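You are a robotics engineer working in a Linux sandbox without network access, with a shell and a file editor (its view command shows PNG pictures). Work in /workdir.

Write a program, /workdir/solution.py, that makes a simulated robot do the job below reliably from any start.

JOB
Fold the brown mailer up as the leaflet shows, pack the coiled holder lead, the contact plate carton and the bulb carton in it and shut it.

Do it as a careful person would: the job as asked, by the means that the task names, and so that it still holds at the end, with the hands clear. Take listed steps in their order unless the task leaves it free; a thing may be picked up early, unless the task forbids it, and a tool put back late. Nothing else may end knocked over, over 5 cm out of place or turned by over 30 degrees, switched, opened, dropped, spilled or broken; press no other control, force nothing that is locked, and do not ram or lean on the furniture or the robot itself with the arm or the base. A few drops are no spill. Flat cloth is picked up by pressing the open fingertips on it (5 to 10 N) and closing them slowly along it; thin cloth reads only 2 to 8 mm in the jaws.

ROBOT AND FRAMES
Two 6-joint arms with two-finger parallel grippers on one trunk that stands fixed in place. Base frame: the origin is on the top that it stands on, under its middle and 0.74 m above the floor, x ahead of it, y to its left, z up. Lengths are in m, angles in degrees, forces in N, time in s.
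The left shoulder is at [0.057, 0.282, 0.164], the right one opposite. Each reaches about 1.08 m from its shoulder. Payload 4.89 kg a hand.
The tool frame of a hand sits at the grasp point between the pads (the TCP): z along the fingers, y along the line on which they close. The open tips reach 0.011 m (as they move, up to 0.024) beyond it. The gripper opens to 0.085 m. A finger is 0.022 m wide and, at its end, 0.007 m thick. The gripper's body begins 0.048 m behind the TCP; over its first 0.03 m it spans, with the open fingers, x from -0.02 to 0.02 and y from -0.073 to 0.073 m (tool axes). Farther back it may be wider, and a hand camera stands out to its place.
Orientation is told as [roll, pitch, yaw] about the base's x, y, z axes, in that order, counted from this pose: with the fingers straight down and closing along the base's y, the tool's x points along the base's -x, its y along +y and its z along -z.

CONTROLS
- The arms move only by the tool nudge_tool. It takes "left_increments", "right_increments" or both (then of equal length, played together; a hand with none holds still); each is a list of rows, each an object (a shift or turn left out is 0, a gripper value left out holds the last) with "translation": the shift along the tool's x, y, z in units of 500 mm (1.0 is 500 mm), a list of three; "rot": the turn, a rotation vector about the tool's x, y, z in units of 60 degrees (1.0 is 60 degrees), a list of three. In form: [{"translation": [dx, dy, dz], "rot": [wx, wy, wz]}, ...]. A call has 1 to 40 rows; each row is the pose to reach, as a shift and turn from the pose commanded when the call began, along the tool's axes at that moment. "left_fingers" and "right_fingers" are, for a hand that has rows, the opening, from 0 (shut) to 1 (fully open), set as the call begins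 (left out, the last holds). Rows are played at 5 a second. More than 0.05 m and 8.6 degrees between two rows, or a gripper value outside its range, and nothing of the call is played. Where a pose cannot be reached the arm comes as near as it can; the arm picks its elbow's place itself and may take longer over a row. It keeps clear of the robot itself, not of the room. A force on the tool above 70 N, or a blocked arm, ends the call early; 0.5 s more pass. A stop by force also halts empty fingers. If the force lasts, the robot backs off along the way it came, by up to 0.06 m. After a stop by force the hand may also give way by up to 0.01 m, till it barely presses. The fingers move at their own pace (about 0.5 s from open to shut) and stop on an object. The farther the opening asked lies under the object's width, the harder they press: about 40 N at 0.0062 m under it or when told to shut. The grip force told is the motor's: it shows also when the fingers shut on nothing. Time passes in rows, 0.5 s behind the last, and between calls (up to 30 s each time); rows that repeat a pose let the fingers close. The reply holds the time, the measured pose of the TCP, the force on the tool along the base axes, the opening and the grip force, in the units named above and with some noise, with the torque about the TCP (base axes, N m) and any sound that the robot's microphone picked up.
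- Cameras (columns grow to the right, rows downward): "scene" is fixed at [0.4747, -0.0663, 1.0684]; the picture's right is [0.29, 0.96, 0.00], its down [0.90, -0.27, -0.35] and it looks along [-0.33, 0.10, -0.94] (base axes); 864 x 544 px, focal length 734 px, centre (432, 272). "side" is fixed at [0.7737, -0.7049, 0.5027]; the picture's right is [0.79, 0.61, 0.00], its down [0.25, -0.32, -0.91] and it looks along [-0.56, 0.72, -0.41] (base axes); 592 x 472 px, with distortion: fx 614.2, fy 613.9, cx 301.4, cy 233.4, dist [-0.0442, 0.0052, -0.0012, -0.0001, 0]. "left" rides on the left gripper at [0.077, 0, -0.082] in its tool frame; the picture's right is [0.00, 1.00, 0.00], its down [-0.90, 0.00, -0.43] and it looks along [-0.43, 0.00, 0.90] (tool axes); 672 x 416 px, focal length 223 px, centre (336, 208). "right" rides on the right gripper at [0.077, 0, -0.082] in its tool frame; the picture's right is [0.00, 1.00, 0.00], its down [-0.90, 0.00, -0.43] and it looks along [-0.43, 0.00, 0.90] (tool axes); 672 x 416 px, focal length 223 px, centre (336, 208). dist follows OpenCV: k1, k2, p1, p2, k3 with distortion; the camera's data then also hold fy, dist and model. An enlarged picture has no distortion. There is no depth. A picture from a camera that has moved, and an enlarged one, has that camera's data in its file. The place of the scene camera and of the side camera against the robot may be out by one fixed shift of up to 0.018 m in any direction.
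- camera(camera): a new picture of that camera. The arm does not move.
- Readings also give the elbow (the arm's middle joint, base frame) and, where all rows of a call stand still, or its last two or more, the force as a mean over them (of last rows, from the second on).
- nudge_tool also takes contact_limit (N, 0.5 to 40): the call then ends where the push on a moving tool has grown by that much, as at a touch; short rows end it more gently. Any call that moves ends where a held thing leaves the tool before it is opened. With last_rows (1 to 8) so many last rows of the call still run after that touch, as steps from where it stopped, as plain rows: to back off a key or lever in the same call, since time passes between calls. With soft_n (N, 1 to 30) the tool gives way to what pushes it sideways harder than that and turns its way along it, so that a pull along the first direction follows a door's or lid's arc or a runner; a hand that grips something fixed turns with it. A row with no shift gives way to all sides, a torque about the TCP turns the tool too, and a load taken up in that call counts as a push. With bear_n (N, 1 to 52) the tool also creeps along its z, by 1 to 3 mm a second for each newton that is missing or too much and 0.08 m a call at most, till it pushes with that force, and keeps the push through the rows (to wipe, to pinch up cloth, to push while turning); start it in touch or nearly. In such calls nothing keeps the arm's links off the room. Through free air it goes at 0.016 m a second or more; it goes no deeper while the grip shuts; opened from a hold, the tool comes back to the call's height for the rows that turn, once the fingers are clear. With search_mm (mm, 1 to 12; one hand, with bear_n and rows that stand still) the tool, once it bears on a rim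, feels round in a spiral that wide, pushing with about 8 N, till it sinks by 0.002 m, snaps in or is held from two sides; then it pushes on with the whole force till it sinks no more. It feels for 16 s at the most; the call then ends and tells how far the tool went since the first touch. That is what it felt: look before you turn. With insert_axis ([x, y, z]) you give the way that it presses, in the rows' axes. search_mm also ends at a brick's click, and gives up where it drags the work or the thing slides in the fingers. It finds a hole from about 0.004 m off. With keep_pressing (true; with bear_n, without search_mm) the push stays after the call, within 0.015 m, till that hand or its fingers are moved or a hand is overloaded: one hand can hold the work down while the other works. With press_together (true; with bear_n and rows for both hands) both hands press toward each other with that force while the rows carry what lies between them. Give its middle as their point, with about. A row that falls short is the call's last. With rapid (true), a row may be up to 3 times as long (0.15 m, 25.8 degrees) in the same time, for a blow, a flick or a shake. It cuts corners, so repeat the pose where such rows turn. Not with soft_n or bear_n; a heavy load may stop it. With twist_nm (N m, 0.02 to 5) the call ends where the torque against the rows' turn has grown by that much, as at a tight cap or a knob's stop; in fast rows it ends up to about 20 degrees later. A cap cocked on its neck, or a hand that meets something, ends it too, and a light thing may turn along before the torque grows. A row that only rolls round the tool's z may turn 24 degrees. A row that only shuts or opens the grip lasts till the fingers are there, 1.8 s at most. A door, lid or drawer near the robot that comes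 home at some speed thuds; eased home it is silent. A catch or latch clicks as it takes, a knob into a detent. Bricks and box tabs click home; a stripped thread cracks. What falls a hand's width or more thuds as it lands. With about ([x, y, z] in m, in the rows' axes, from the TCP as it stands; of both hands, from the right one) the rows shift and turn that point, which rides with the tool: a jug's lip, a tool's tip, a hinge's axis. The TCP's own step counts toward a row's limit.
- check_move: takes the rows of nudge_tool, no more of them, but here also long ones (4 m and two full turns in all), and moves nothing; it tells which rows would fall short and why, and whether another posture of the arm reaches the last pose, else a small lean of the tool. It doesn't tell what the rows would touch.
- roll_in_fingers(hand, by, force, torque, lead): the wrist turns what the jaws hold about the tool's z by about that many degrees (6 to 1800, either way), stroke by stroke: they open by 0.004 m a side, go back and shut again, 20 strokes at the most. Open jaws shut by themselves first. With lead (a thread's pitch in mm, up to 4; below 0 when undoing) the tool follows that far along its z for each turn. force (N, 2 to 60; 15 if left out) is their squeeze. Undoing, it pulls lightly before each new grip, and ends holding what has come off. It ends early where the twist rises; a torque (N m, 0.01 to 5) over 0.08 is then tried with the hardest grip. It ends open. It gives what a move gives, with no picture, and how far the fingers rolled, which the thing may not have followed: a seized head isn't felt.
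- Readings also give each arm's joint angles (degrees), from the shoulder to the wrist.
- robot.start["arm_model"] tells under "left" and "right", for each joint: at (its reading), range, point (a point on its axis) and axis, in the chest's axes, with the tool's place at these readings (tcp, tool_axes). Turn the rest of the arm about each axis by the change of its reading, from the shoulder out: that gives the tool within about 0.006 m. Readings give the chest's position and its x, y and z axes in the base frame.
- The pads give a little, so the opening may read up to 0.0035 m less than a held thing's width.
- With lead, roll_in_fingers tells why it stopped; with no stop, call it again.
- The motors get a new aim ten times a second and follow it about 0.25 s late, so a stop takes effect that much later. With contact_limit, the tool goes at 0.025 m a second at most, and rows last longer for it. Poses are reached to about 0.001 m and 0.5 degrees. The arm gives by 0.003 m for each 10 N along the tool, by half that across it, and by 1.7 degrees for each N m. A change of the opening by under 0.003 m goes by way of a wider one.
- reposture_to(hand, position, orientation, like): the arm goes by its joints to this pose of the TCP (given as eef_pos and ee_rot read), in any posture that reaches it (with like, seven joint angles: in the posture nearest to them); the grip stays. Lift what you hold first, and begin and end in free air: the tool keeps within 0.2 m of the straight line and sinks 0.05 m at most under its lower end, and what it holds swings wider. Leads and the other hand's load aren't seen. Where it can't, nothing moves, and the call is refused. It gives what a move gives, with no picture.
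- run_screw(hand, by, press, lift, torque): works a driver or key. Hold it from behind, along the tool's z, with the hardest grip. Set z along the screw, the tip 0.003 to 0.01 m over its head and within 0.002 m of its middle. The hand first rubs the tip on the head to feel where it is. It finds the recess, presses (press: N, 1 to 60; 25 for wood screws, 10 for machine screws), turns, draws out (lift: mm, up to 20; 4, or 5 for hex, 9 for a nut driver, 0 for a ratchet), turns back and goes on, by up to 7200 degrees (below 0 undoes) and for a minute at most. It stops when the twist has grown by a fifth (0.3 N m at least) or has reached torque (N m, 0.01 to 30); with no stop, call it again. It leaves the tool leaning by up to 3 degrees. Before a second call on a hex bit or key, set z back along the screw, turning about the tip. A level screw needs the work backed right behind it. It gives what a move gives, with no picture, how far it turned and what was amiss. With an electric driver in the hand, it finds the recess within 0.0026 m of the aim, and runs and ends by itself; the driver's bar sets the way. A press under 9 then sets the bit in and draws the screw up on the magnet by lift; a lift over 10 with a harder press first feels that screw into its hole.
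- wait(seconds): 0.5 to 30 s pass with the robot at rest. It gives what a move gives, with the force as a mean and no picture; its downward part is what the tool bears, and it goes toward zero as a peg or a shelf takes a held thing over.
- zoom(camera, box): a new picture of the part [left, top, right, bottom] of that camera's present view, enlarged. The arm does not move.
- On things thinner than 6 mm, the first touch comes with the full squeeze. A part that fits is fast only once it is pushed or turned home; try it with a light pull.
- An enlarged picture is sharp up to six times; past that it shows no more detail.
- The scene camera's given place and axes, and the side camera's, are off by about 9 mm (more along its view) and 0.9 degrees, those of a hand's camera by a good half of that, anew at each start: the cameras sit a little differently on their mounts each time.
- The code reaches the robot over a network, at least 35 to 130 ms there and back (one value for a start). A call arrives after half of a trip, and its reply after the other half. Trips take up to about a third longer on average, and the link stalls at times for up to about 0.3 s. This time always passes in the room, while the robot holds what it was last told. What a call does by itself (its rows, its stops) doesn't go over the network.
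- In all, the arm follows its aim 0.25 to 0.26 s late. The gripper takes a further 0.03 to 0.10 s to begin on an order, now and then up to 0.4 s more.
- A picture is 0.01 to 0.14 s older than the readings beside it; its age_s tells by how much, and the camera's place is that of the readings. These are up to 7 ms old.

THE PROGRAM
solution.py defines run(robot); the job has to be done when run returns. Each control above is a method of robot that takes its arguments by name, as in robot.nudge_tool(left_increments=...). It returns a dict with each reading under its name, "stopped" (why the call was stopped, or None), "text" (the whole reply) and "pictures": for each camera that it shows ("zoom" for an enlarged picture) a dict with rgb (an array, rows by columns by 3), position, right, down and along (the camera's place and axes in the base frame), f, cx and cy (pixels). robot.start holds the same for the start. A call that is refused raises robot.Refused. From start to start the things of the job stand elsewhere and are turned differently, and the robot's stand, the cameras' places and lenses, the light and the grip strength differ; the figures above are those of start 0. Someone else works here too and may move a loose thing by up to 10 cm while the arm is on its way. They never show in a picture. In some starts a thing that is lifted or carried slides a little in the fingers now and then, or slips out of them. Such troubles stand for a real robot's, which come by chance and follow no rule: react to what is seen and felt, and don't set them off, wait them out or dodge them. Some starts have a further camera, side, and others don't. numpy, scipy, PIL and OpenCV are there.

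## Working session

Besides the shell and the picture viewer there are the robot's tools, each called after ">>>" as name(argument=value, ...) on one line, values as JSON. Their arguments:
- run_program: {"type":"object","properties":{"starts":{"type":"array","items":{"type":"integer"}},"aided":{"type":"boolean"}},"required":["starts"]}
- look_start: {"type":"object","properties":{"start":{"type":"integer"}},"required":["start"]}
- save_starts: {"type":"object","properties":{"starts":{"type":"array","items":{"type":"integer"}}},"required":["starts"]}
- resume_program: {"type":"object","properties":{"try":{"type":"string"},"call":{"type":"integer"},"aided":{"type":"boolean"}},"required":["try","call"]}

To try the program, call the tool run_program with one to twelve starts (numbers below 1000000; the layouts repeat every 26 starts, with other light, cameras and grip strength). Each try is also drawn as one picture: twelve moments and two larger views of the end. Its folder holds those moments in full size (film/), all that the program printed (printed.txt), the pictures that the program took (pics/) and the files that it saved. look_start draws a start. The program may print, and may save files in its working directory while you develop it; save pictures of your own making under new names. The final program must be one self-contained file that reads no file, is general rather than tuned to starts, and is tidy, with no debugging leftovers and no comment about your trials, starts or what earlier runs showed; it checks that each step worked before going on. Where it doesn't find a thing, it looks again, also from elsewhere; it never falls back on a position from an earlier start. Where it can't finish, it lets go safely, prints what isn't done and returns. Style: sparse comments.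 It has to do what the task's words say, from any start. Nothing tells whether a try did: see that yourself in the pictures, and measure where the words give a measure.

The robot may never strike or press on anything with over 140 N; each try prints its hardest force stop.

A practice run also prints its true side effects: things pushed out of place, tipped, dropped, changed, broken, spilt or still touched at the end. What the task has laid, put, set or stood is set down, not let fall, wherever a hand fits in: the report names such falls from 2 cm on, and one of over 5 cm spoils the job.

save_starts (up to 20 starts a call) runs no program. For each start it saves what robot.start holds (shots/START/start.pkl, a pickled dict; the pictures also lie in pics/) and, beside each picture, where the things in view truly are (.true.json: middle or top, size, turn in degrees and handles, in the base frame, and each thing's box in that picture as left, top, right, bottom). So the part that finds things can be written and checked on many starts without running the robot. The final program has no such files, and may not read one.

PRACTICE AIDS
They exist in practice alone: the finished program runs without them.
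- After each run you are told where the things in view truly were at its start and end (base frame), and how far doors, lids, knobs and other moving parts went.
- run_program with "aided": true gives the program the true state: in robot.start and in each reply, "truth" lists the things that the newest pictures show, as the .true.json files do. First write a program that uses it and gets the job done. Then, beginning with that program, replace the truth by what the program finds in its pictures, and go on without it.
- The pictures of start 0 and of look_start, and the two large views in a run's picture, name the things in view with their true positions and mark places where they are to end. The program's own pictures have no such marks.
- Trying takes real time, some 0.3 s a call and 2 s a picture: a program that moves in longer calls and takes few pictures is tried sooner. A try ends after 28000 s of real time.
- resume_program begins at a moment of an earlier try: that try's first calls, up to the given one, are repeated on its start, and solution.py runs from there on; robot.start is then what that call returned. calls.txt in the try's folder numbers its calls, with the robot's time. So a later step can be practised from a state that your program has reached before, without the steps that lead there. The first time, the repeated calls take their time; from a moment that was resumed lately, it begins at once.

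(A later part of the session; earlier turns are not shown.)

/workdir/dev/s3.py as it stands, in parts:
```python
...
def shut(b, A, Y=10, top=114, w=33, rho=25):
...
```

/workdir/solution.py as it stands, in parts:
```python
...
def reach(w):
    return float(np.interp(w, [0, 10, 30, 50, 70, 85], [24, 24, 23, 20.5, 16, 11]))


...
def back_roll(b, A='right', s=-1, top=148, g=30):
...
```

>>> resume_program(try="041_start8", call=215, aided=true)

```text
start 8: the program crashed; ended at 425 s after 26 calls; force stops 0; side effects: none; picture: runs/042_start8/film.png
truly, at the start (base frame, m): brown mailer middle [0.217, -0.008, 0.002], turned 94.0 degrees; coiled holder lead middle [0.235, -0.31, 0.009], turned 139.0 degrees; brown mailer inside top [0.213, -0.008, 0.003], turned 94.0 degrees; contact plate carton middle [0.072, 0.213, 0.01], turned 41.0 degrees; bulb carton middle [0.227, 0.257, 0.014], turned 71.0 degrees; brown mailer left front ear middle [0.302, -0.104, 0.002], turned to -0.0 degrees (shut 90.0, open 0.0); brown mailer front wall middle [0.296, -0.002, 0.002], turned to 0.0 degrees (shut 90.0, open 0.0)
truly, at the end (base frame, m): brown mailer middle [0.279, 0.001, 0.002], turned 90.0 degrees; coiled holder lead middle [0.235, -0.31, 0.009], turned 139.0 degrees; contact plate carton middle [0.072, 0.213, 0.01], turned 41.0 degrees; bulb carton middle [0.227, 0.257, 0.014], turned 71.0 degrees; brown mailer left wall top middle [0.279, -0.079, 0.057], turned to 80.8 degrees (shut 90.0, open 0.0); brown mailer left lid wing middle [0.279, -0.07, 0.035], turned to 91.9 degrees (shut 90.0, open 0.0); brown mailer left inner wall middle [0.279, -0.075, 0.031], turned to 98.3 degrees (shut 90.0, open 0.0); brown mailer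 left outer wall middle [0.279, -0.083, 0.029], turned to 89.6 degrees (shut 90.0, open 0.0); brown mailer lid middle [0.279, 0.001, 0.055], turned to 90.4 degrees (shut 90.0, open 0.0); brown mailer tuck flap middle [0.328, 0.001, 0.029], turned to 89.1 degrees (shut 90.0, open 0.0); brown mailer front wall middle [0.331, 0.001, 0.029], turned to 89.0 degrees (shut 90.0, open 0.0); brown mailer right wall top middle [0.279, 0.081, 0.057], turned to 79.6 degrees (shut 90.0, open 0.0); brown mailer back wall middle [0.229, 0.001, 0.029], turned to 91.4 degrees (shut 90.0, open 0.0); brown mailer right lid wing middle [0.279, 0.072, 0.035], turned to 92.5 degrees (shut 90.0, open 0.0); brown mailer right inner wall middle [0.279, 0.077, 0.031], turned to 99.5 degrees (shut 90.0, open 0.0); brown mailer right outer wall middle [0.279, 0.084, 0.029], turned to 89.6 degrees (shut 90.0, open 0.0)
truly, parts that move: brown mailer left front ear turns from 90 (shut) to 0 (open) degrees: -0 at the start, -0 to -0 on the way, -0 at the end; brown mailer front wall turns from 90 (shut) to 0 (open) degrees: 0 at the start, 0 to 90.2 on the way, 89 at the end; brown mailer left wall top turns from 90 (shut) to 0 (open) degrees: 80.8 at the start, 80.8 to 80.8 on the way, 80.8 at the end; brown mailer right wall top turns from 90 (shut) to 0 (open) degrees: 79.7 at the start, 79.6 to 79.7 on the way, 79.6 at the end; brown mailer left outer wall turns from 90 (shut) to 0 (open) degrees: 89.6 at the start, 89.5 to 89.8 on the way, 89.6 at the end; brown mailer right outer wall turns from 90 (shut) to 0 (open) degrees: 89.6 at the start, 89.6 to 89.6 on the way, 89.6 at the end; brown mailer left lid wing turns from 90 (shut) to 0 (open) degrees: 91.9 at the start, 91.9 to 91.9 on the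 way, 91.9 at the end; brown mailer right lid wing turns from 90 (shut) to 0 (open) degrees: 92.6 at the start, 92.5 to 92.6 on the way, 92.5 at the end
7 F=90.2 B=82.5 lid=-1.4 rw=92.5
    at 0.2794 0.001 -0.25
[4] b34  l [ 61.1   9.3 104.4] F[-0.6 -1.   2.1] o80.4 r [  5.8 -86.8  50.6] F[-1.2  0.6 15.6] o61.1
[5]  [0.28, 0.001, 0.002] 90.0 0 tuck flap=50.4 lw=91.9 lid=52.2 F=90.2 rw=92.5 B=91.4
[8] narrow  l [ 37.    9.  108.6] F[ 0.1 -1.   2.3] o33.3
[9]  [0.28, 0.001, 0.002] 90.0 0 lw=91.9 tuck flap=50.1 lid=53.7 rw=92.5 F=90.2 B=91.4
[10] t70  l [ 37.2   9.2 102.9] F[1.9 0.6 2. ] o33.3
[11]  [0.28, 0.001, 0.002] 90.0 0 lw=91.9 tuck flap=68.5 lid=53.9 rw=92.5 F=90.2 B=91.4
[12] t90  l [30.  9. 98.] F[2.4 0.6 2.1] o34.1
[13]  [0.28, 0.001, 0.002] 90.0 0 lw=91.9 tuck flap=90.6 lid=53.1 rw=92.5 F=90.2 B=91.4
[14] t114  l [17.2  9.2 92.2] F[2.8 1.6 2.6] o34.1
[15]  [0.279, 0.001, 0.002] 90.0 0 lw=91.9 tuck flap=117.4 lid=53.7 rw=92.5 F=90.2 B=90.3
[16] in  l [23.   9.  72.2] F[ 0.6 -0.5  2.6] o35.0 r [  5.8 -86.9  50.5] F[-1.1 -0.3 16.4] o61.1
[17]  [0.279, 0.001, 0.002] 90.0 0 tuck flap=120.2 lw=91.9 lid=66.0 F=90.2 rw=92.5 B=91.3
[19]  [0.279, 0.001, 0.002] 90.0 0 lw=91.9 tuck flap=103.0 lid=71.3 F=89.9 rw=92.5 B=91.4
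[20] down  l [36.3  9.4 57.2] F[0.6 0.5 2.1] o41.7 r [  5.8 -87.   50.5] F[-1.2  0.1 14.6] o61.1
[21]  [0.279, 0.001, 0.002] 90.0 0 lid=89.7 lw=91.9 tuck flap=89.8 F=89.0 rw=92.5 B=91.4
[24] rest [0.279, 0.001, 0.002] 90.0 0 lw=91.9 lid=90.5 tuck flap=89.1 F=89.0 B=91.4 rw=92.5
   STOP stopped in row 3 (right hand): the held thing left the tool; the comma
Traceback (most recent call last):
  File "solution.py", line 615, in run
    away(b, 'right', .1)
    ~~~~^^^^^^^^^^^^^^^^
  File "solution.py", line 377, in away
    b.go(h, (p + UP * up, R))
    ~~~~^^^^^^^^^^^^^^^^^^^^^
  File "solution.py", line 170, in go
    return self.play({h: list(poses)}, None if grip is None else {h: grip}, **kw)
           ~~~~~~~~~^^^^^^^^^^^^^^^^^^^^^^^^^^^^^^^^^^^^^^^^^^^^^^^^^^^^^^^^^^^^^
  File "solution.py", line 151, in play
    r = self.call('nudge_tool', **args)
  File "solution.py", line 107, in call
    r = getattr(self.robot, name)(**kw)
Refused: row 1 steps farther than a row can; nothing moved
```

```bash
cd /workdir
python3 - <<'E'
import json,pickle,numpy as np
for s in range(26):
    T={}
    for c in ('scene','side','left','right'):
        try:
            j=json.load(open(f'shots/{s}/pics/000_{c}.true.json'))
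        except Exception as e: continue
        for t in (j if isinstance(j,list) else j.get('things',j.get('truth'))): T[t['name']]=t
    st=pickle.load(open(f'shots/{s}/start.pkl','rb'))
    f=lambda n:(lambda t:'%4d %4d %4d'%(t['centre'][0]*1000,t['centre'][1]*1000,t['yaw']) if t else '   -    -    -')(T.get(n))
    P=st['pictures']
    print('%2d'%s,f('brown mailer'),'|',f('coiled holder lead'),'|',f('contact plate carton'),'|',f('bulb carton'),'|',''.join(k[0]+('D' if 'dist' in P[k] else '') for k in P),int(P['left']['f']),P['left']['rgb'].shape[:2],P['scene']['rgb'].shape[:2],np.round(st['left_eef_pos'],2),np.round(st['right_eef_pos'],2))
print([k for k in st]); print({k:v for k,v in P['side'].items() if k!='rgb'}); print(T['bulb carton'],T['coiled holder lead'])
E
cat dev/edges.py
```

```text
 0  179  -65  122 |  187 -320  152 |   70  237   53 |  168  298 -129 | srlsD 222 (416, 672) (544, 864) [0.66 0.27 0.29] [ 0.52 -0.21  0.29]
 1  170  -16   74 |  194 -362   33 |   72  267   50 |  176  249  115 | srlsD 222 (416, 672) (544, 864) [0.64 0.29 0.28] [ 0.59 -0.13  0.24]
 2  246   24   98 |  192 -298 -116 |  249  278  173 |  107  242  -30 | srlsD 222 (416, 672) (544, 864) [0.43 0.36 0.34] [ 0.56 -0.05  0.28]
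 3  197   97  111 |   21 -194  -16 |   19  272 -164 |  187  359 -138 | srlsD 222 (416, 672) (544, 864) [0.31 0.46 0.32] [0.56 0.01 0.3 ]
 4  259  -23   94 |   30 -291  111 |   97  138   83 |   23   99   46 | srlsD 222 (416, 672) (544, 864) [0.55 0.13 0.32] [ 0.53 -0.28  0.24]
 5  242  -51   62 |  259 -324   60 |    9  147 -115 |  169  234 -176 | srlsD 222 (416, 672) (544, 864) [0.54 0.15 0.34] [ 0.59 -0.27  0.26]
 6  195  -16  119 |   74 -258   42 |  212  272   13 |   -3  142 -106 | srlsD 222 (416, 672) (544, 864) [0.59 0.42 0.24] [ 0.55 -0.13  0.26]
 7  157   50  123 |  204 -221  160 |  258  231  -82 |  103  306  -99 | srlsD 222 (416, 672) (544, 864) [0.37 0.42 0.23] [ 0.65 -0.28  0.23]
 8  217   -8   94 |  235 -310  139 |   72  213   41 |  227  257   71 | srlsD 222 (416, 672) (544, 864) [0.61 0.4  0.33] [ 0.58 -0.15  0.28]
 9  158  -27   79 |   14 -274 -178 |  220  241  -70 |  122  244 -101 | srlsD 222 (416, 672) (544, 864) [0.54 0.32 0.34] [ 0.55 -0.13  0.27]
10  199  -47  126 |  170 -282   52 |  250  259   82 |  256  163  -53 | srlsD 222 (416, 672) (544, 864) [0.51 0.23 0.31] [ 0.66 -0.35  0.26]
11  183   -3  101 |  233 -263  -46 |  264  269  152 |  279  168  156 | srlsD 222 (416, 672) (544, 864) [0.61 0.38 0.23] [ 0.61 -0.17  0.3 ]
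12  159  -15   96 |  273 -226 -159 |  157  271  -76 |   73  250    2 | srlsD 222 (416, 672) (544, 864) [0.59 0.38 0.31] [ 0.56 -0.07  0.25]
13  157  -20  109 |  136 -281  105 |   32  294    9 |  254  176 -143 | srlsD 222 (416, 672) (544, 864) [0.5  0.36 0.24] [ 0.53 -0.19  0.31]
14  237   -2  117 |   94 -273  113 |   98  234  -46 |  261  217  -17 | srlsD 222 (416, 672) (544, 864) [0.57 0.32 0.3 ] [ 0.55 -0.1   0.32]
15  156  -44   91 |   52 -224  -12 |   56  295  -37 |  212  228  180 | srlsD 222 (416, 672) (544, 864) [0.61 0.34 0.31] [ 0.6  -0.15  0.26]
16  157  -97   67 |  290 -326 -149 |   94  285  -87 |  112  203  -55 | srlsD 222 (416, 672) (544, 864) [0.58 0.22 0.26] [ 0.57 -0.31  0.34]
17  236    9   81 |   71 -294  -32 |   -6  239  -70 |  228  289   49 | srlsD 222 (416, 672) (544, 864) [0.66 0.42 0.24] [ 0.55 -0.09  0.3 ]
18  150   33  121 |   54 -284  -71 |   28  292 -122 |  224  384 -107 | srlsD 222 (416, 672) (544, 864) [0.33 0.45 0.31] [0.38 0.06 0.33]
19  154  -21   98 |  280 -420  103 |  186  320  -48 |  148  235  -94 | srlsD 222 (416, 672) (544, 864) [0.55 0.32 0.3 ] [ 0.53 -0.18  0.3 ]
20  150   29  104 |  234 -251  -91 |   33  265  -37 |  227  288  102 | srlsD 222 (416, 672) (544, 864) [0.48 0.43 0.28] [ 0.56 -0.05  0.25]
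21  221    4  120 |  213 -301 -172 |  169  250  167 |   69  242   91 | srlsD 222 (416, 672) (544, 864) [0.51 0.4  0.23] [ 0.55 -0.12  0.27]
22  201  -84  101 |  125 -301  155 |  227  169 -138 |  234  300   88 | srlsD 222 (416, 672) (544, 864) [0.54 0.16 0.31] [ 0.62 -0.29  0.24]
23  159   49  103 |  208 -242 -147 |  257  250 -169 |  291  165   73 | srlsD 222 (416, 672) (544, 864) [0.56 0.48 0.28] [ 0.62 -0.07  0.25]
24  264    7   84 |  217 -301  -18 |  139  259  116 |  217  304   92 | srlsD 222 (416, 672) (544, 864) [0.49 0.37 0.24] [ 0.54 -0.15  0.25]
25  216   16  118 |  135 -259  -11 |  197  331 -115 |  110  294  -45 | srlsD 222 (416, 672) (544, 864) [0.38 0.41 0.24] [ 0.56 -0.02  0.23]
['stopped', 'text', 'time_s', 'left_eef_pos', 'left_ee_rot', 'left_force', 'left_moment', 'left_opening', 'left_grip_force', 'left_joint angles', 'left_elbow', 'right_eef_pos', 'right_ee_rot', 'right_force', 'right_moment', 'right_opening', 'right_grip_force', 'right_joint angles', 'right_elbow', 'chest position', 'chest axes', 'pictures', 'arm_model']
{'position': array([ 0.4948, -1.116 ,  0.3918]), 'right': array([0.9723, 0.2339, 0.    ]), 'down': array([ 0.0503, -0.209 , -0.9766]), 'along': array([-0.2284,  0.9495, -0.2149]), 'f': 614.2, 'cx': 301.4, 'cy': 233.4, 'fy': 613.9, 'dist': array([-0.0442,  0.0052, -0.0012, -0.0001,  0.    ]), 'model': 'radial', 'age_s': 0.019}
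{'name': 'bulb carton', 'centre': [0.11, 0.294, 0.014], 'size': [0.06, 0.028, 0.028], 'yaw': -45.0, 'tilt': 0, 'foot_top_z': [0.0, 0.028]} {'name': 'coiled holder lead', 'centre': [0.135, -0.259, 0.009], 'size': [0.048, 0.047, 0.018], 'yaw': -11.0, 'tilt': 0, 'foot_top_z': [0.0, 0.018]}
import pickle,numpy as np,cv2
def ortho(pic,s=330):
    xs=np.arange(-0.1,0.45,1/s); ys=np.arange(-0.55,0.55,1/s)
    P=np.stack(np.broadcast_arrays(xs[:,None],ys[None,:],0.002),-1)
    d=P-pic['position']; z=d@pic['along']
    u=pic['cx']+pic['f']*(d@pic['right'])/z; v=pic['cy']+pic['f']*(d@pic['down'])/z
    im=cv2.remap(cv2.GaussianBlur(pic['rgb'][:,:,::-1].copy(),(0,0),.8),u.astype('f')-.5,v.astype('f')-.5,cv2.INTER_LINEAR)
    for x in (.35,): im[int((x+.1)*s),::3]=(0,0,255)
    return im
ims=[]
for i in range(26):
    st=pickle.load(open(f'/workdir/shots/{i}/start.pkl','rb'))
    im=ortho(st['pictures']['scene']); cv2.putText(im,str(i),(4,16),0,.55,(0,255,255),2); ims.append(im)
ims+= [ims[0]*0]*2
cv2.imwrite('/tmp/a.png',np.vstack([np.hstack(ims[r:r+4]) for r in range(0,28,4)]))
```

```bash
cd /workdir; sed -i 's/ys=np.arange(-0.55,0.55,1\/s)/ys=np.arange(-0.5,0.72,1\/s)/; s/s=330/s=310/; s/xs=np.arange(-0.1,0.45/xs=np.arange(-0.15,0.45/; s/int((x+.1)\*s),::3\]=(0,0,255)/int((x+.15)*s),::3]=(0,0,255); im[::3,int(1.1*s)]=(0,0,255)/' dev/edges.py; python3 dev/edges.py
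```

```text
(no output)
```

View /tmp/a.png

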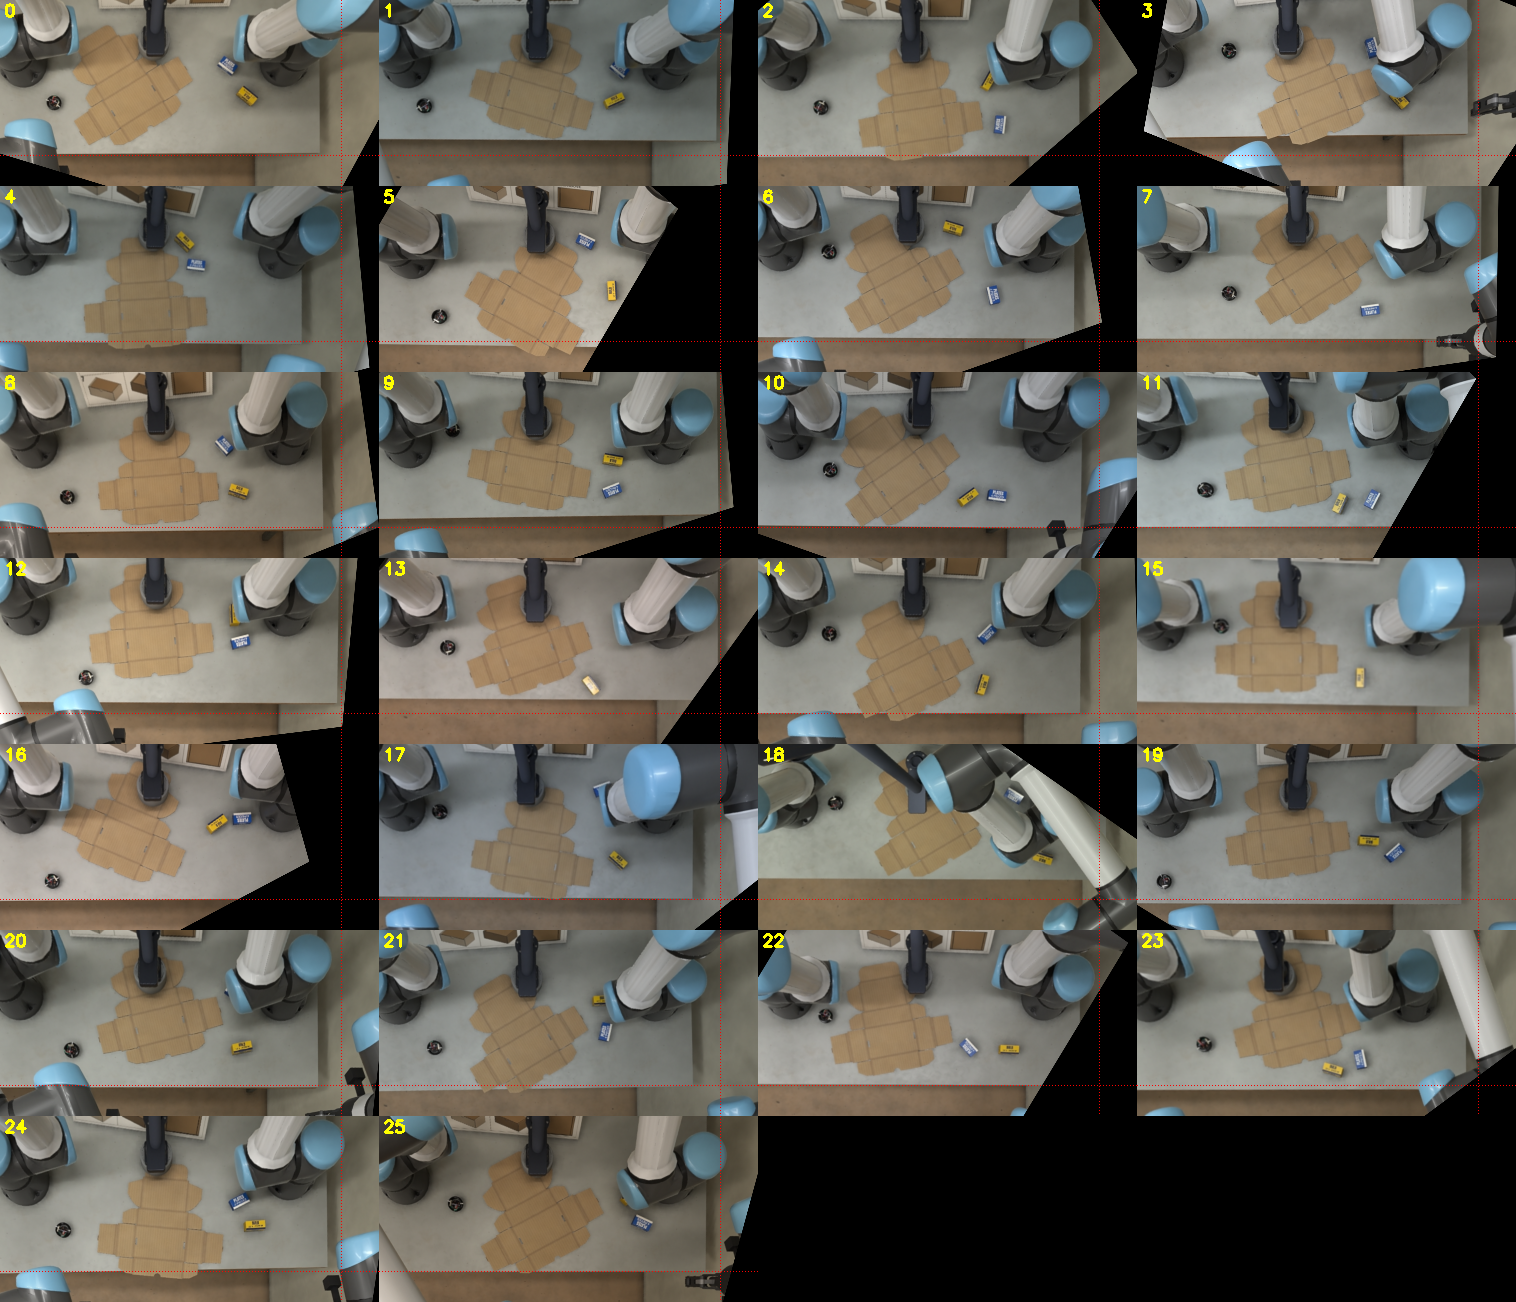

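```bash
cd /workdir
mkdir -p dev/p; cat > dev/p/00_geom.py <<'E'
"""Folds the mailer, packs the coil and the two cartons in it and shuts it. Lengths are in mm, angles in degrees."""
import itertools
import math

import cv2
import numpy as np
from scipy.ndimage import map_coordinates
from scipy.optimize import least_squares
from scipy.spatial.transform import Rotation

EX, EY, UP = np.eye(3)
DOWN = -UP
SIDE = {'left': 1, 'right': -1}


class Trouble(Exception):
    """A step did not work out."""


def vec(*a):
    return np.array(a, float)


def sin(a):
    return math.sin(math.radians(a))


def cos(a):
    return math.cos(math.radians(a))


def norm(v):
    return float(np.linalg.norm(v))


def unit(v):
    return np.asarray(v, float) / norm(v)


def level(a):
    return vec(cos(a), sin(a), 0)


def bearing(v):
    return math.degrees(math.atan2(v[1], v[0]))


def spin(v):
    return cv2.Rodrigues(np.radians(np.asarray(v, float)))[0]


def rotvec(R):
    return Rotation.from_matrix(R).as_rotvec(degrees=True)


def axes(z, x):
    z = unit(z)
    x = unit(x - z * np.dot(x, z))
    return np.column_stack([x, np.cross(z, x), z])


def lean(toward, by):
    """The way the fingers point when the hand leans toward a level direction."""
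    return DOWN * cos(by) - toward * sin(by)


def tip_reach(opening):
    return float(np.interp(opening, [10, 30, 50, 70, 85], [24, 23, 20.5, 16, 11]))


def tool(tip, z, x, opening=0):
    """The TCP's pose that puts the middle of the fingertips at tip; x is the camera's side."""
    R = axes(z, x)
    return tip - R[:, 2] * tip_reach(opening), R


def shifted(pose, by):
    return pose[0] + by, pose[1]


def backed(pose, by):
    return shifted(pose, -by * pose[1][:, 2])


def steps(a, b, most):
    return np.linspace(a, b, max(1, math.ceil(abs(b - a) / most)) + 1)[1:]


class Frame:
    """A place on the table with a heading."""

    def __init__(self, x, y, yaw):
        self.c, self.yaw, self.R = vec(x, y, 0), yaw, spin(UP * yaw)

    def values(self):
        return vec(*self.c[:2], self.yaw)

    def point(self, p):
        return self.c + np.asarray(p, float) @ self.R.T

    def local(self, p):
        return (p - self.c) @ self.R

    def tool(self, tip, z, x, opening=0):
        return tool(self.point(tip), self.R @ z, self.R @ x, opening)

    def carry(self, pose, goal):
        """Where a pose that is fixed to this frame comes when the frame moves to goal."""
        return goal.point(self.local(pose[0])), goal.R @ self.R.T @ pose[1]

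    def toward(self, goal):
        a, b = self.values(), goal.values()
        return [Frame(*(a + (b - a) * s)) for s in steps(0, 1, 1 / max(1, norm((b - a) / [15, 15, 4])))]
E
cat > dev/p/10_rig.py <<'E'


class Arm:
    """Kinematics of one arm, from the model that the robot gives."""
    USED = [0, 1, 3, 4, 5, 6]

    def __init__(self, model, chest):
        self.at = np.array(model['at'])[self.USED]
        self.low, self.high = np.array(model['range'])[self.USED].T
        self.points = np.array(model['point'])[self.USED] * 1000 + chest
        self.dirs = np.array([unit(model['axis'][i]) for i in self.USED])
        self.tcp = np.array(model['tcp']) * 1000 + chest
        self.tool = Rotation.from_matrix(np.array(model['tool_axes']).T).as_matrix()
        self.base = self.points[0] * [1, 1, 0]

    def forward(self, q):
        R, t, points, dirs = np.eye(3), np.zeros(3), [], []
        for p, a, d in zip(self.points, self.dirs, q - self.at):
            points.append(R @ p + t)
            dirs.append(R @ a)
            S = spin(a * d)
            R, t = R @ S, t + R @ (p - S @ p)
        return R @ self.tcp + t, R @ self.tool, np.array(points), np.array(dirs)

    def solve(self, pose, q):
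        q = np.array(q, float)
        for _ in range(60):
            t, S, points, dirs = self.forward(q)
            error = np.concatenate([pose[0] - t, 300 * cv2.Rodrigues(pose[1] @ S.T)[0].ravel()])
            if norm(error) < 0.2:
                return q
            J = np.vstack([np.cross(dirs, t - points).T, 300 * dirs.T])
            d = np.degrees(J.T @ np.linalg.solve(J @ J.T + 10 * np.eye(6), error))
            q += d / max(1, np.abs(d).max() / 20)
        return None

    def posture(self, pose):
        """Elbow-up joint angles for a pose, or None where it is out of reach."""
        seed = vec(45, 0, 110, 110, 90, 0)
        _, S, _, dirs = self.forward(seed)
        twist = Rotation.from_matrix(S.T @ pose[1]).as_quat()[2:]
        seed[5] = math.degrees(2 * math.atan2(*twist)) * np.dot(dirs[5], S[:, 2])
        q = self.solve(pose, seed)
        if q is None:
            return None
        q[5] = (q[5] + 180) % 360 - 180
        return q if np.all(q > self.low + 1) and np.all(q < self.high - 1) else None

    def glide(self, start, goal, n=8):
        """Poses along a straight line, turning the way round that the wrist allows."""
        q0, q1 = self.posture(start), self.posture(goal)
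        if q0 is None or q1 is None:
            raise Trouble('a pose is out of reach')
        return [(start[0] + (goal[0] - start[0]) * s, self.forward(q0 + (q1 - q0) * s)[1])
                for s in np.arange(1, n) / n] + [goal]

    def links(self, q):
        """The arm as capsules: (one end, other end, radius)."""
        tcp, R, p, d = self.forward(q)
        inward = unit(p[1] - p[0])
        return [(self.base, p[0], 76), (p[0], p[1] + 10 * inward, 66), (p[1], p[2] + 131 * inward, 58),
                (p[2] + 140 * inward, p[2], 64), (p[2], p[3], 48), (p[3], p[4], 50), (p[4], p[5] + 100 * UP * 0 - 100 * R[:, 2], 50),
                (p[5] - 115 * R[:, 2], tcp - 100 * R[:, 2], 45)]


class Hand:
    """One gripper, moved by absolute poses."""

    def __init__(self, rig, name):
        start = rig.robot.start
        self.rig, self.name, self.side = rig, name, SIDE[name]
        self.arm = Arm(start['arm_model'][name], vec(*start['chest position']) * 1000)
        self.aim = self.pose()
        self.mount = np.zeros(6)

    def read(self, what):
        return np.array(self.rig.last[f'{self.name}_{what}'], float)

    def pose(self):
        R = Rotation.from_euler('xyz', self.read('ee_rot'), degrees=True).as_matrix()
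        return self.read('eef_pos') * 1000, R @ np.diag([-1.0, 1, -1])

    def opening(self):
        return float(self.read('opening')) * 1000

    def tip(self):
        p, R = self.pose()
        return p + R[:, 2] * tip_reach(self.opening())

    def force(self):
        return self.read('mean force' if f'{self.name}_mean force' in self.rig.last else 'force')

    def joints(self):
        return self.read('joint angles')[Arm.USED]

    def rows(self, poses):
        p0, R0 = self.aim
        return {f'{self.name}_increments': [{'translation': (R0.T @ (p - p0) / 500).tolist(),
                                             'rot': (rotvec(R0.T @ R) / 60).tolist()} for p, R in poses]}

    def split(self, poses):
        """Rows short enough for the robot, through these poses."""
        fine = []
        for (p, R), (q, S) in zip([self.aim] + poses, poses):
            w = rotvec(R.T @ S)
            fine += [(p + (q - p) * s, R @ spin(w * s)) for s in steps(0, 1, 1 / max(1, norm(q - p) / 40, norm(w) / 8))]
        return fine

    def move(self, *poses, grip=None, **options):
        """Goes through the poses; tells whether a touch that was asked for ended the move."""
        todo = list(poses)
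        if norm(self.force()) < 2.5:
            self.aim = self.pose()
        for _ in range(12):
            todo = self.split(todo)
            n = next((i for i, (_, R) in enumerate(todo) if i == 40 or norm(rotvec(self.aim[1].T @ R)) > 150), len(todo))
            if grip is not None:
                options[f'{self.name}_fingers'] = min(1.0, grip / 85)
            stopped = self.rig.call('nudge_tool', **self.rows(todo[:n]), **options)['stopped']
            options.pop(f'{self.name}_fingers', None)
            grip = None
            if stopped:
                for hand in self.rig.hands:
                    hand.aim = hand.pose()
                if 'held thing' in stopped:
                    todo = todo[min(range(n), key=lambda i: norm(todo[i][0] - self.aim[0])):]
                    continue
                if 'contact_limit' in options and 'as was asked' in stopped:
                    return True
                raise Trouble(f'the {self.name} hand was {stopped.split(";")[0]}')
            self.aim, todo = todo[n - 1], todo[n:]
            if 'bear_n' not in options and norm(self.pose()[0] - self.aim[0]) > 7 + 0.5 * norm(self.force()):
                self.aim = self.pose()
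                raise Trouble(f'the {self.name} hand fell short')
            if not todo:
                return False
        raise Trouble(f'the {self.name} hand keeps stopping')

    def grip(self, opening):
        self.move(*[self.aim] * 3, grip=opening)
        return self.opening()

    def glide(self, *poses, grip=None):
        way = [self.aim] + list(poses)
        self.move(*[p for a, b in zip(way, way[1:]) for p in self.arm.glide(a, b, self.parts(a, b))], grip=grip)

    @staticmethod
    def parts(a, b):
        return 1 if norm(rotvec(a[1].T @ b[1])) < 5 and norm(a[0] - b[0]) < 100 else 8

    def settle(self, pose, grip=None):
        """Comes to a pose in free air, closer than one move does."""
        for _ in range(3):
            self.move(pose, pose, grip=grip)
            if norm(self.pose()[0] - pose[0]) < 0.45 or norm(self.force()) > 2.5:
                break
            grip = None

    def bear(self, force):
        self.move(*[self.aim] * 12, bear_n=force, keep_pressing=True)
        self.aim = self.pose()
        return -self.force() @ self.aim[1][:, 2]

    def look(self):
        return View(self.rig, self.rig.call('camera', camera=self.name)['pictures'][self.name], self)


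class Rig:
    def __init__(self, robot):
        self.robot, self.last, self.clicks = robot, robot.start, 0
        self.left, self.right = self.hands = [Hand(self, name) for name in SIDE]

    def call(self, control, **arguments):
        try:
            reply = getattr(self.robot, control)(**arguments)
        except self.robot.Refused as why:
            raise Trouble(f'{control} was refused: {why}') from why
        if 'left_eef_pos' in reply:
            self.last = reply
        self.clicks += sum(line.startswith('heard') and 'click' in line for line in reply['text'].split('\n'))
        return reply

    def wait(self, seconds):
        self.call('wait', seconds=seconds)
E
sed -i 's/p\[5\] + 100 \* UP \* 0 - 100/p[5] - 100/' dev/p/10_rig.py
cat > dev/p/t_survey.py <<'E'


import pickle
SHOTS = []
class View:
    def __init__(self, rig, pic, hand=None):
        SHOTS.append((hand.name if hand else 'scene', pic, {k: v for k, v in rig.last.items() if k not in ('pictures', 'truth', 'text')}))


def eye(at, toward, tilt=0):
    """The pose that puts the hand's camera at a place, the hand lying toward a bearing; untilted, it looks straight down."""
    R = axes(lean(level(toward), 25.5 + tilt), -level(toward))
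    return vec(*at) - R @ vec(77, 0, -82), R


def run(robot):
    rig = Rig(robot)
    L, R = rig.hands
    for h in rig.hands:
        h.glide(eye((350, h.side * 270, 240), 0, 22), grip=85); h.look()
    View(rig, rig.call('camera', camera='scene')['pictures']['scene'])
    for at, toward, tilt in (((300, -40, 280), 0, 15), ((240, -70, 290), -80, 8), ((230, 0, 290), 75, 0)):
        R.glide(eye(at, toward, tilt)); R.look(); print(R.joints(), R.read('elbow'), L.read('elbow'))
    R.glide(eye((350, -270, 240), 0, 22))
    for at, toward, tilt in (((300, 40, 280), 0, 15), ((230, 0, 290), -75, 0)):
        L.glide(eye(at, toward, tilt)); L.look(); print(L.joints(), L.read('elbow'))
    pickle.dump(SHOTS, open('shots.pkl', 'wb'))
E
cat > dev/mk.sh <<'E'
#!/bin/bash
cd /workdir/dev/p; cat "$@" > ../../solution.py; python3 -m py_compile ../../solution.py && echo built
E
dev/mk.sh 00_geom.py 10_rig.py t_survey.py
python3 - <<'E'
import pickle
exec(open('/workdir/solution.py').read())
np.set_printoptions(suppress=True,precision=0)
st=pickle.load(open('/workdir/shots/8/start.pkl','rb'))
A={h:Arm(st['arm_model'][h],vec(0,0,164)) for h in SIDE}
for h,a in (('left',((350,270,240),0,22)),('right',((300,-40,280),0,15)),('right',((240,-70,290),-80,8)),('right',((230,0,290),75,0)),('left',((300,40,280),0,15)),('left',((230,0,290),-75,0))):
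    p=eye(*a); q=A[h].posture(p); print(h,a,p[0],q,A[h].forward(q)[2][[2,3,4]].ravel())
E
```

```text
built
left ((350, 270, 240), 0, 22) [342. 270. 128.] [  2.  10. 114.  76.  89.   1.] [131. 411. 583. 457. 399. 365. 452. 272. 365.]
right ((300, -40, 280), 0, 15) [305. -40. 168.] [ 29.  14. 101.  78.  71.  23.] [ 145. -364.  577.  455. -190.  411.  393.  -79.  411.]
right ((240, -70, 290), -80, 8) [243. -89. 179.] [ 16. -28. 143. 119.  57.  97.] [-135. -470.  538.  206. -370.  374.  171. -248.  374.]
right ((230, 0, 290), 75, 0) [239.  33. 183.] [ 56.  16.  94.  85.  98. -17.] [ 117. -321.  573.  321.  -12.  442.  216.   58.  442.]
left ((300, 40, 280), 0, 15) [305.  40. 168.] [ 29.  14. 101.  78.  71.  23.] [145. 364. 577. 455. 190. 411. 393.  79. 411.]
left ((230, 0, 290), -75, 0) [239. -33. 183.] [ 56.  16.  94.  85.  98. -17.] [117. 321. 573. 321.  12. 442. 216. -58. 442.]
```

```bash
cd /workdir; ls; ls dev dev/p; cat dev/mk.sh
```

```text
__pycache__
dev
pics
runs
shots
solution.py
start0
tools_starts.py
dev:
e1.py
e2.py
edges.py
geo.py
lib.py
mk.sh
model.py
mont.py
ortho.py
p
s0.py
s2.py
s3.py
steps.py
x.py

dev/p:
00_geom.py
10_rig.py
t_survey.py
#!/bin/bash
cd /workdir/dev/p; cat "$@" > ../../solution.py; python3 -m py_compile ../../solution.py && echo built
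```

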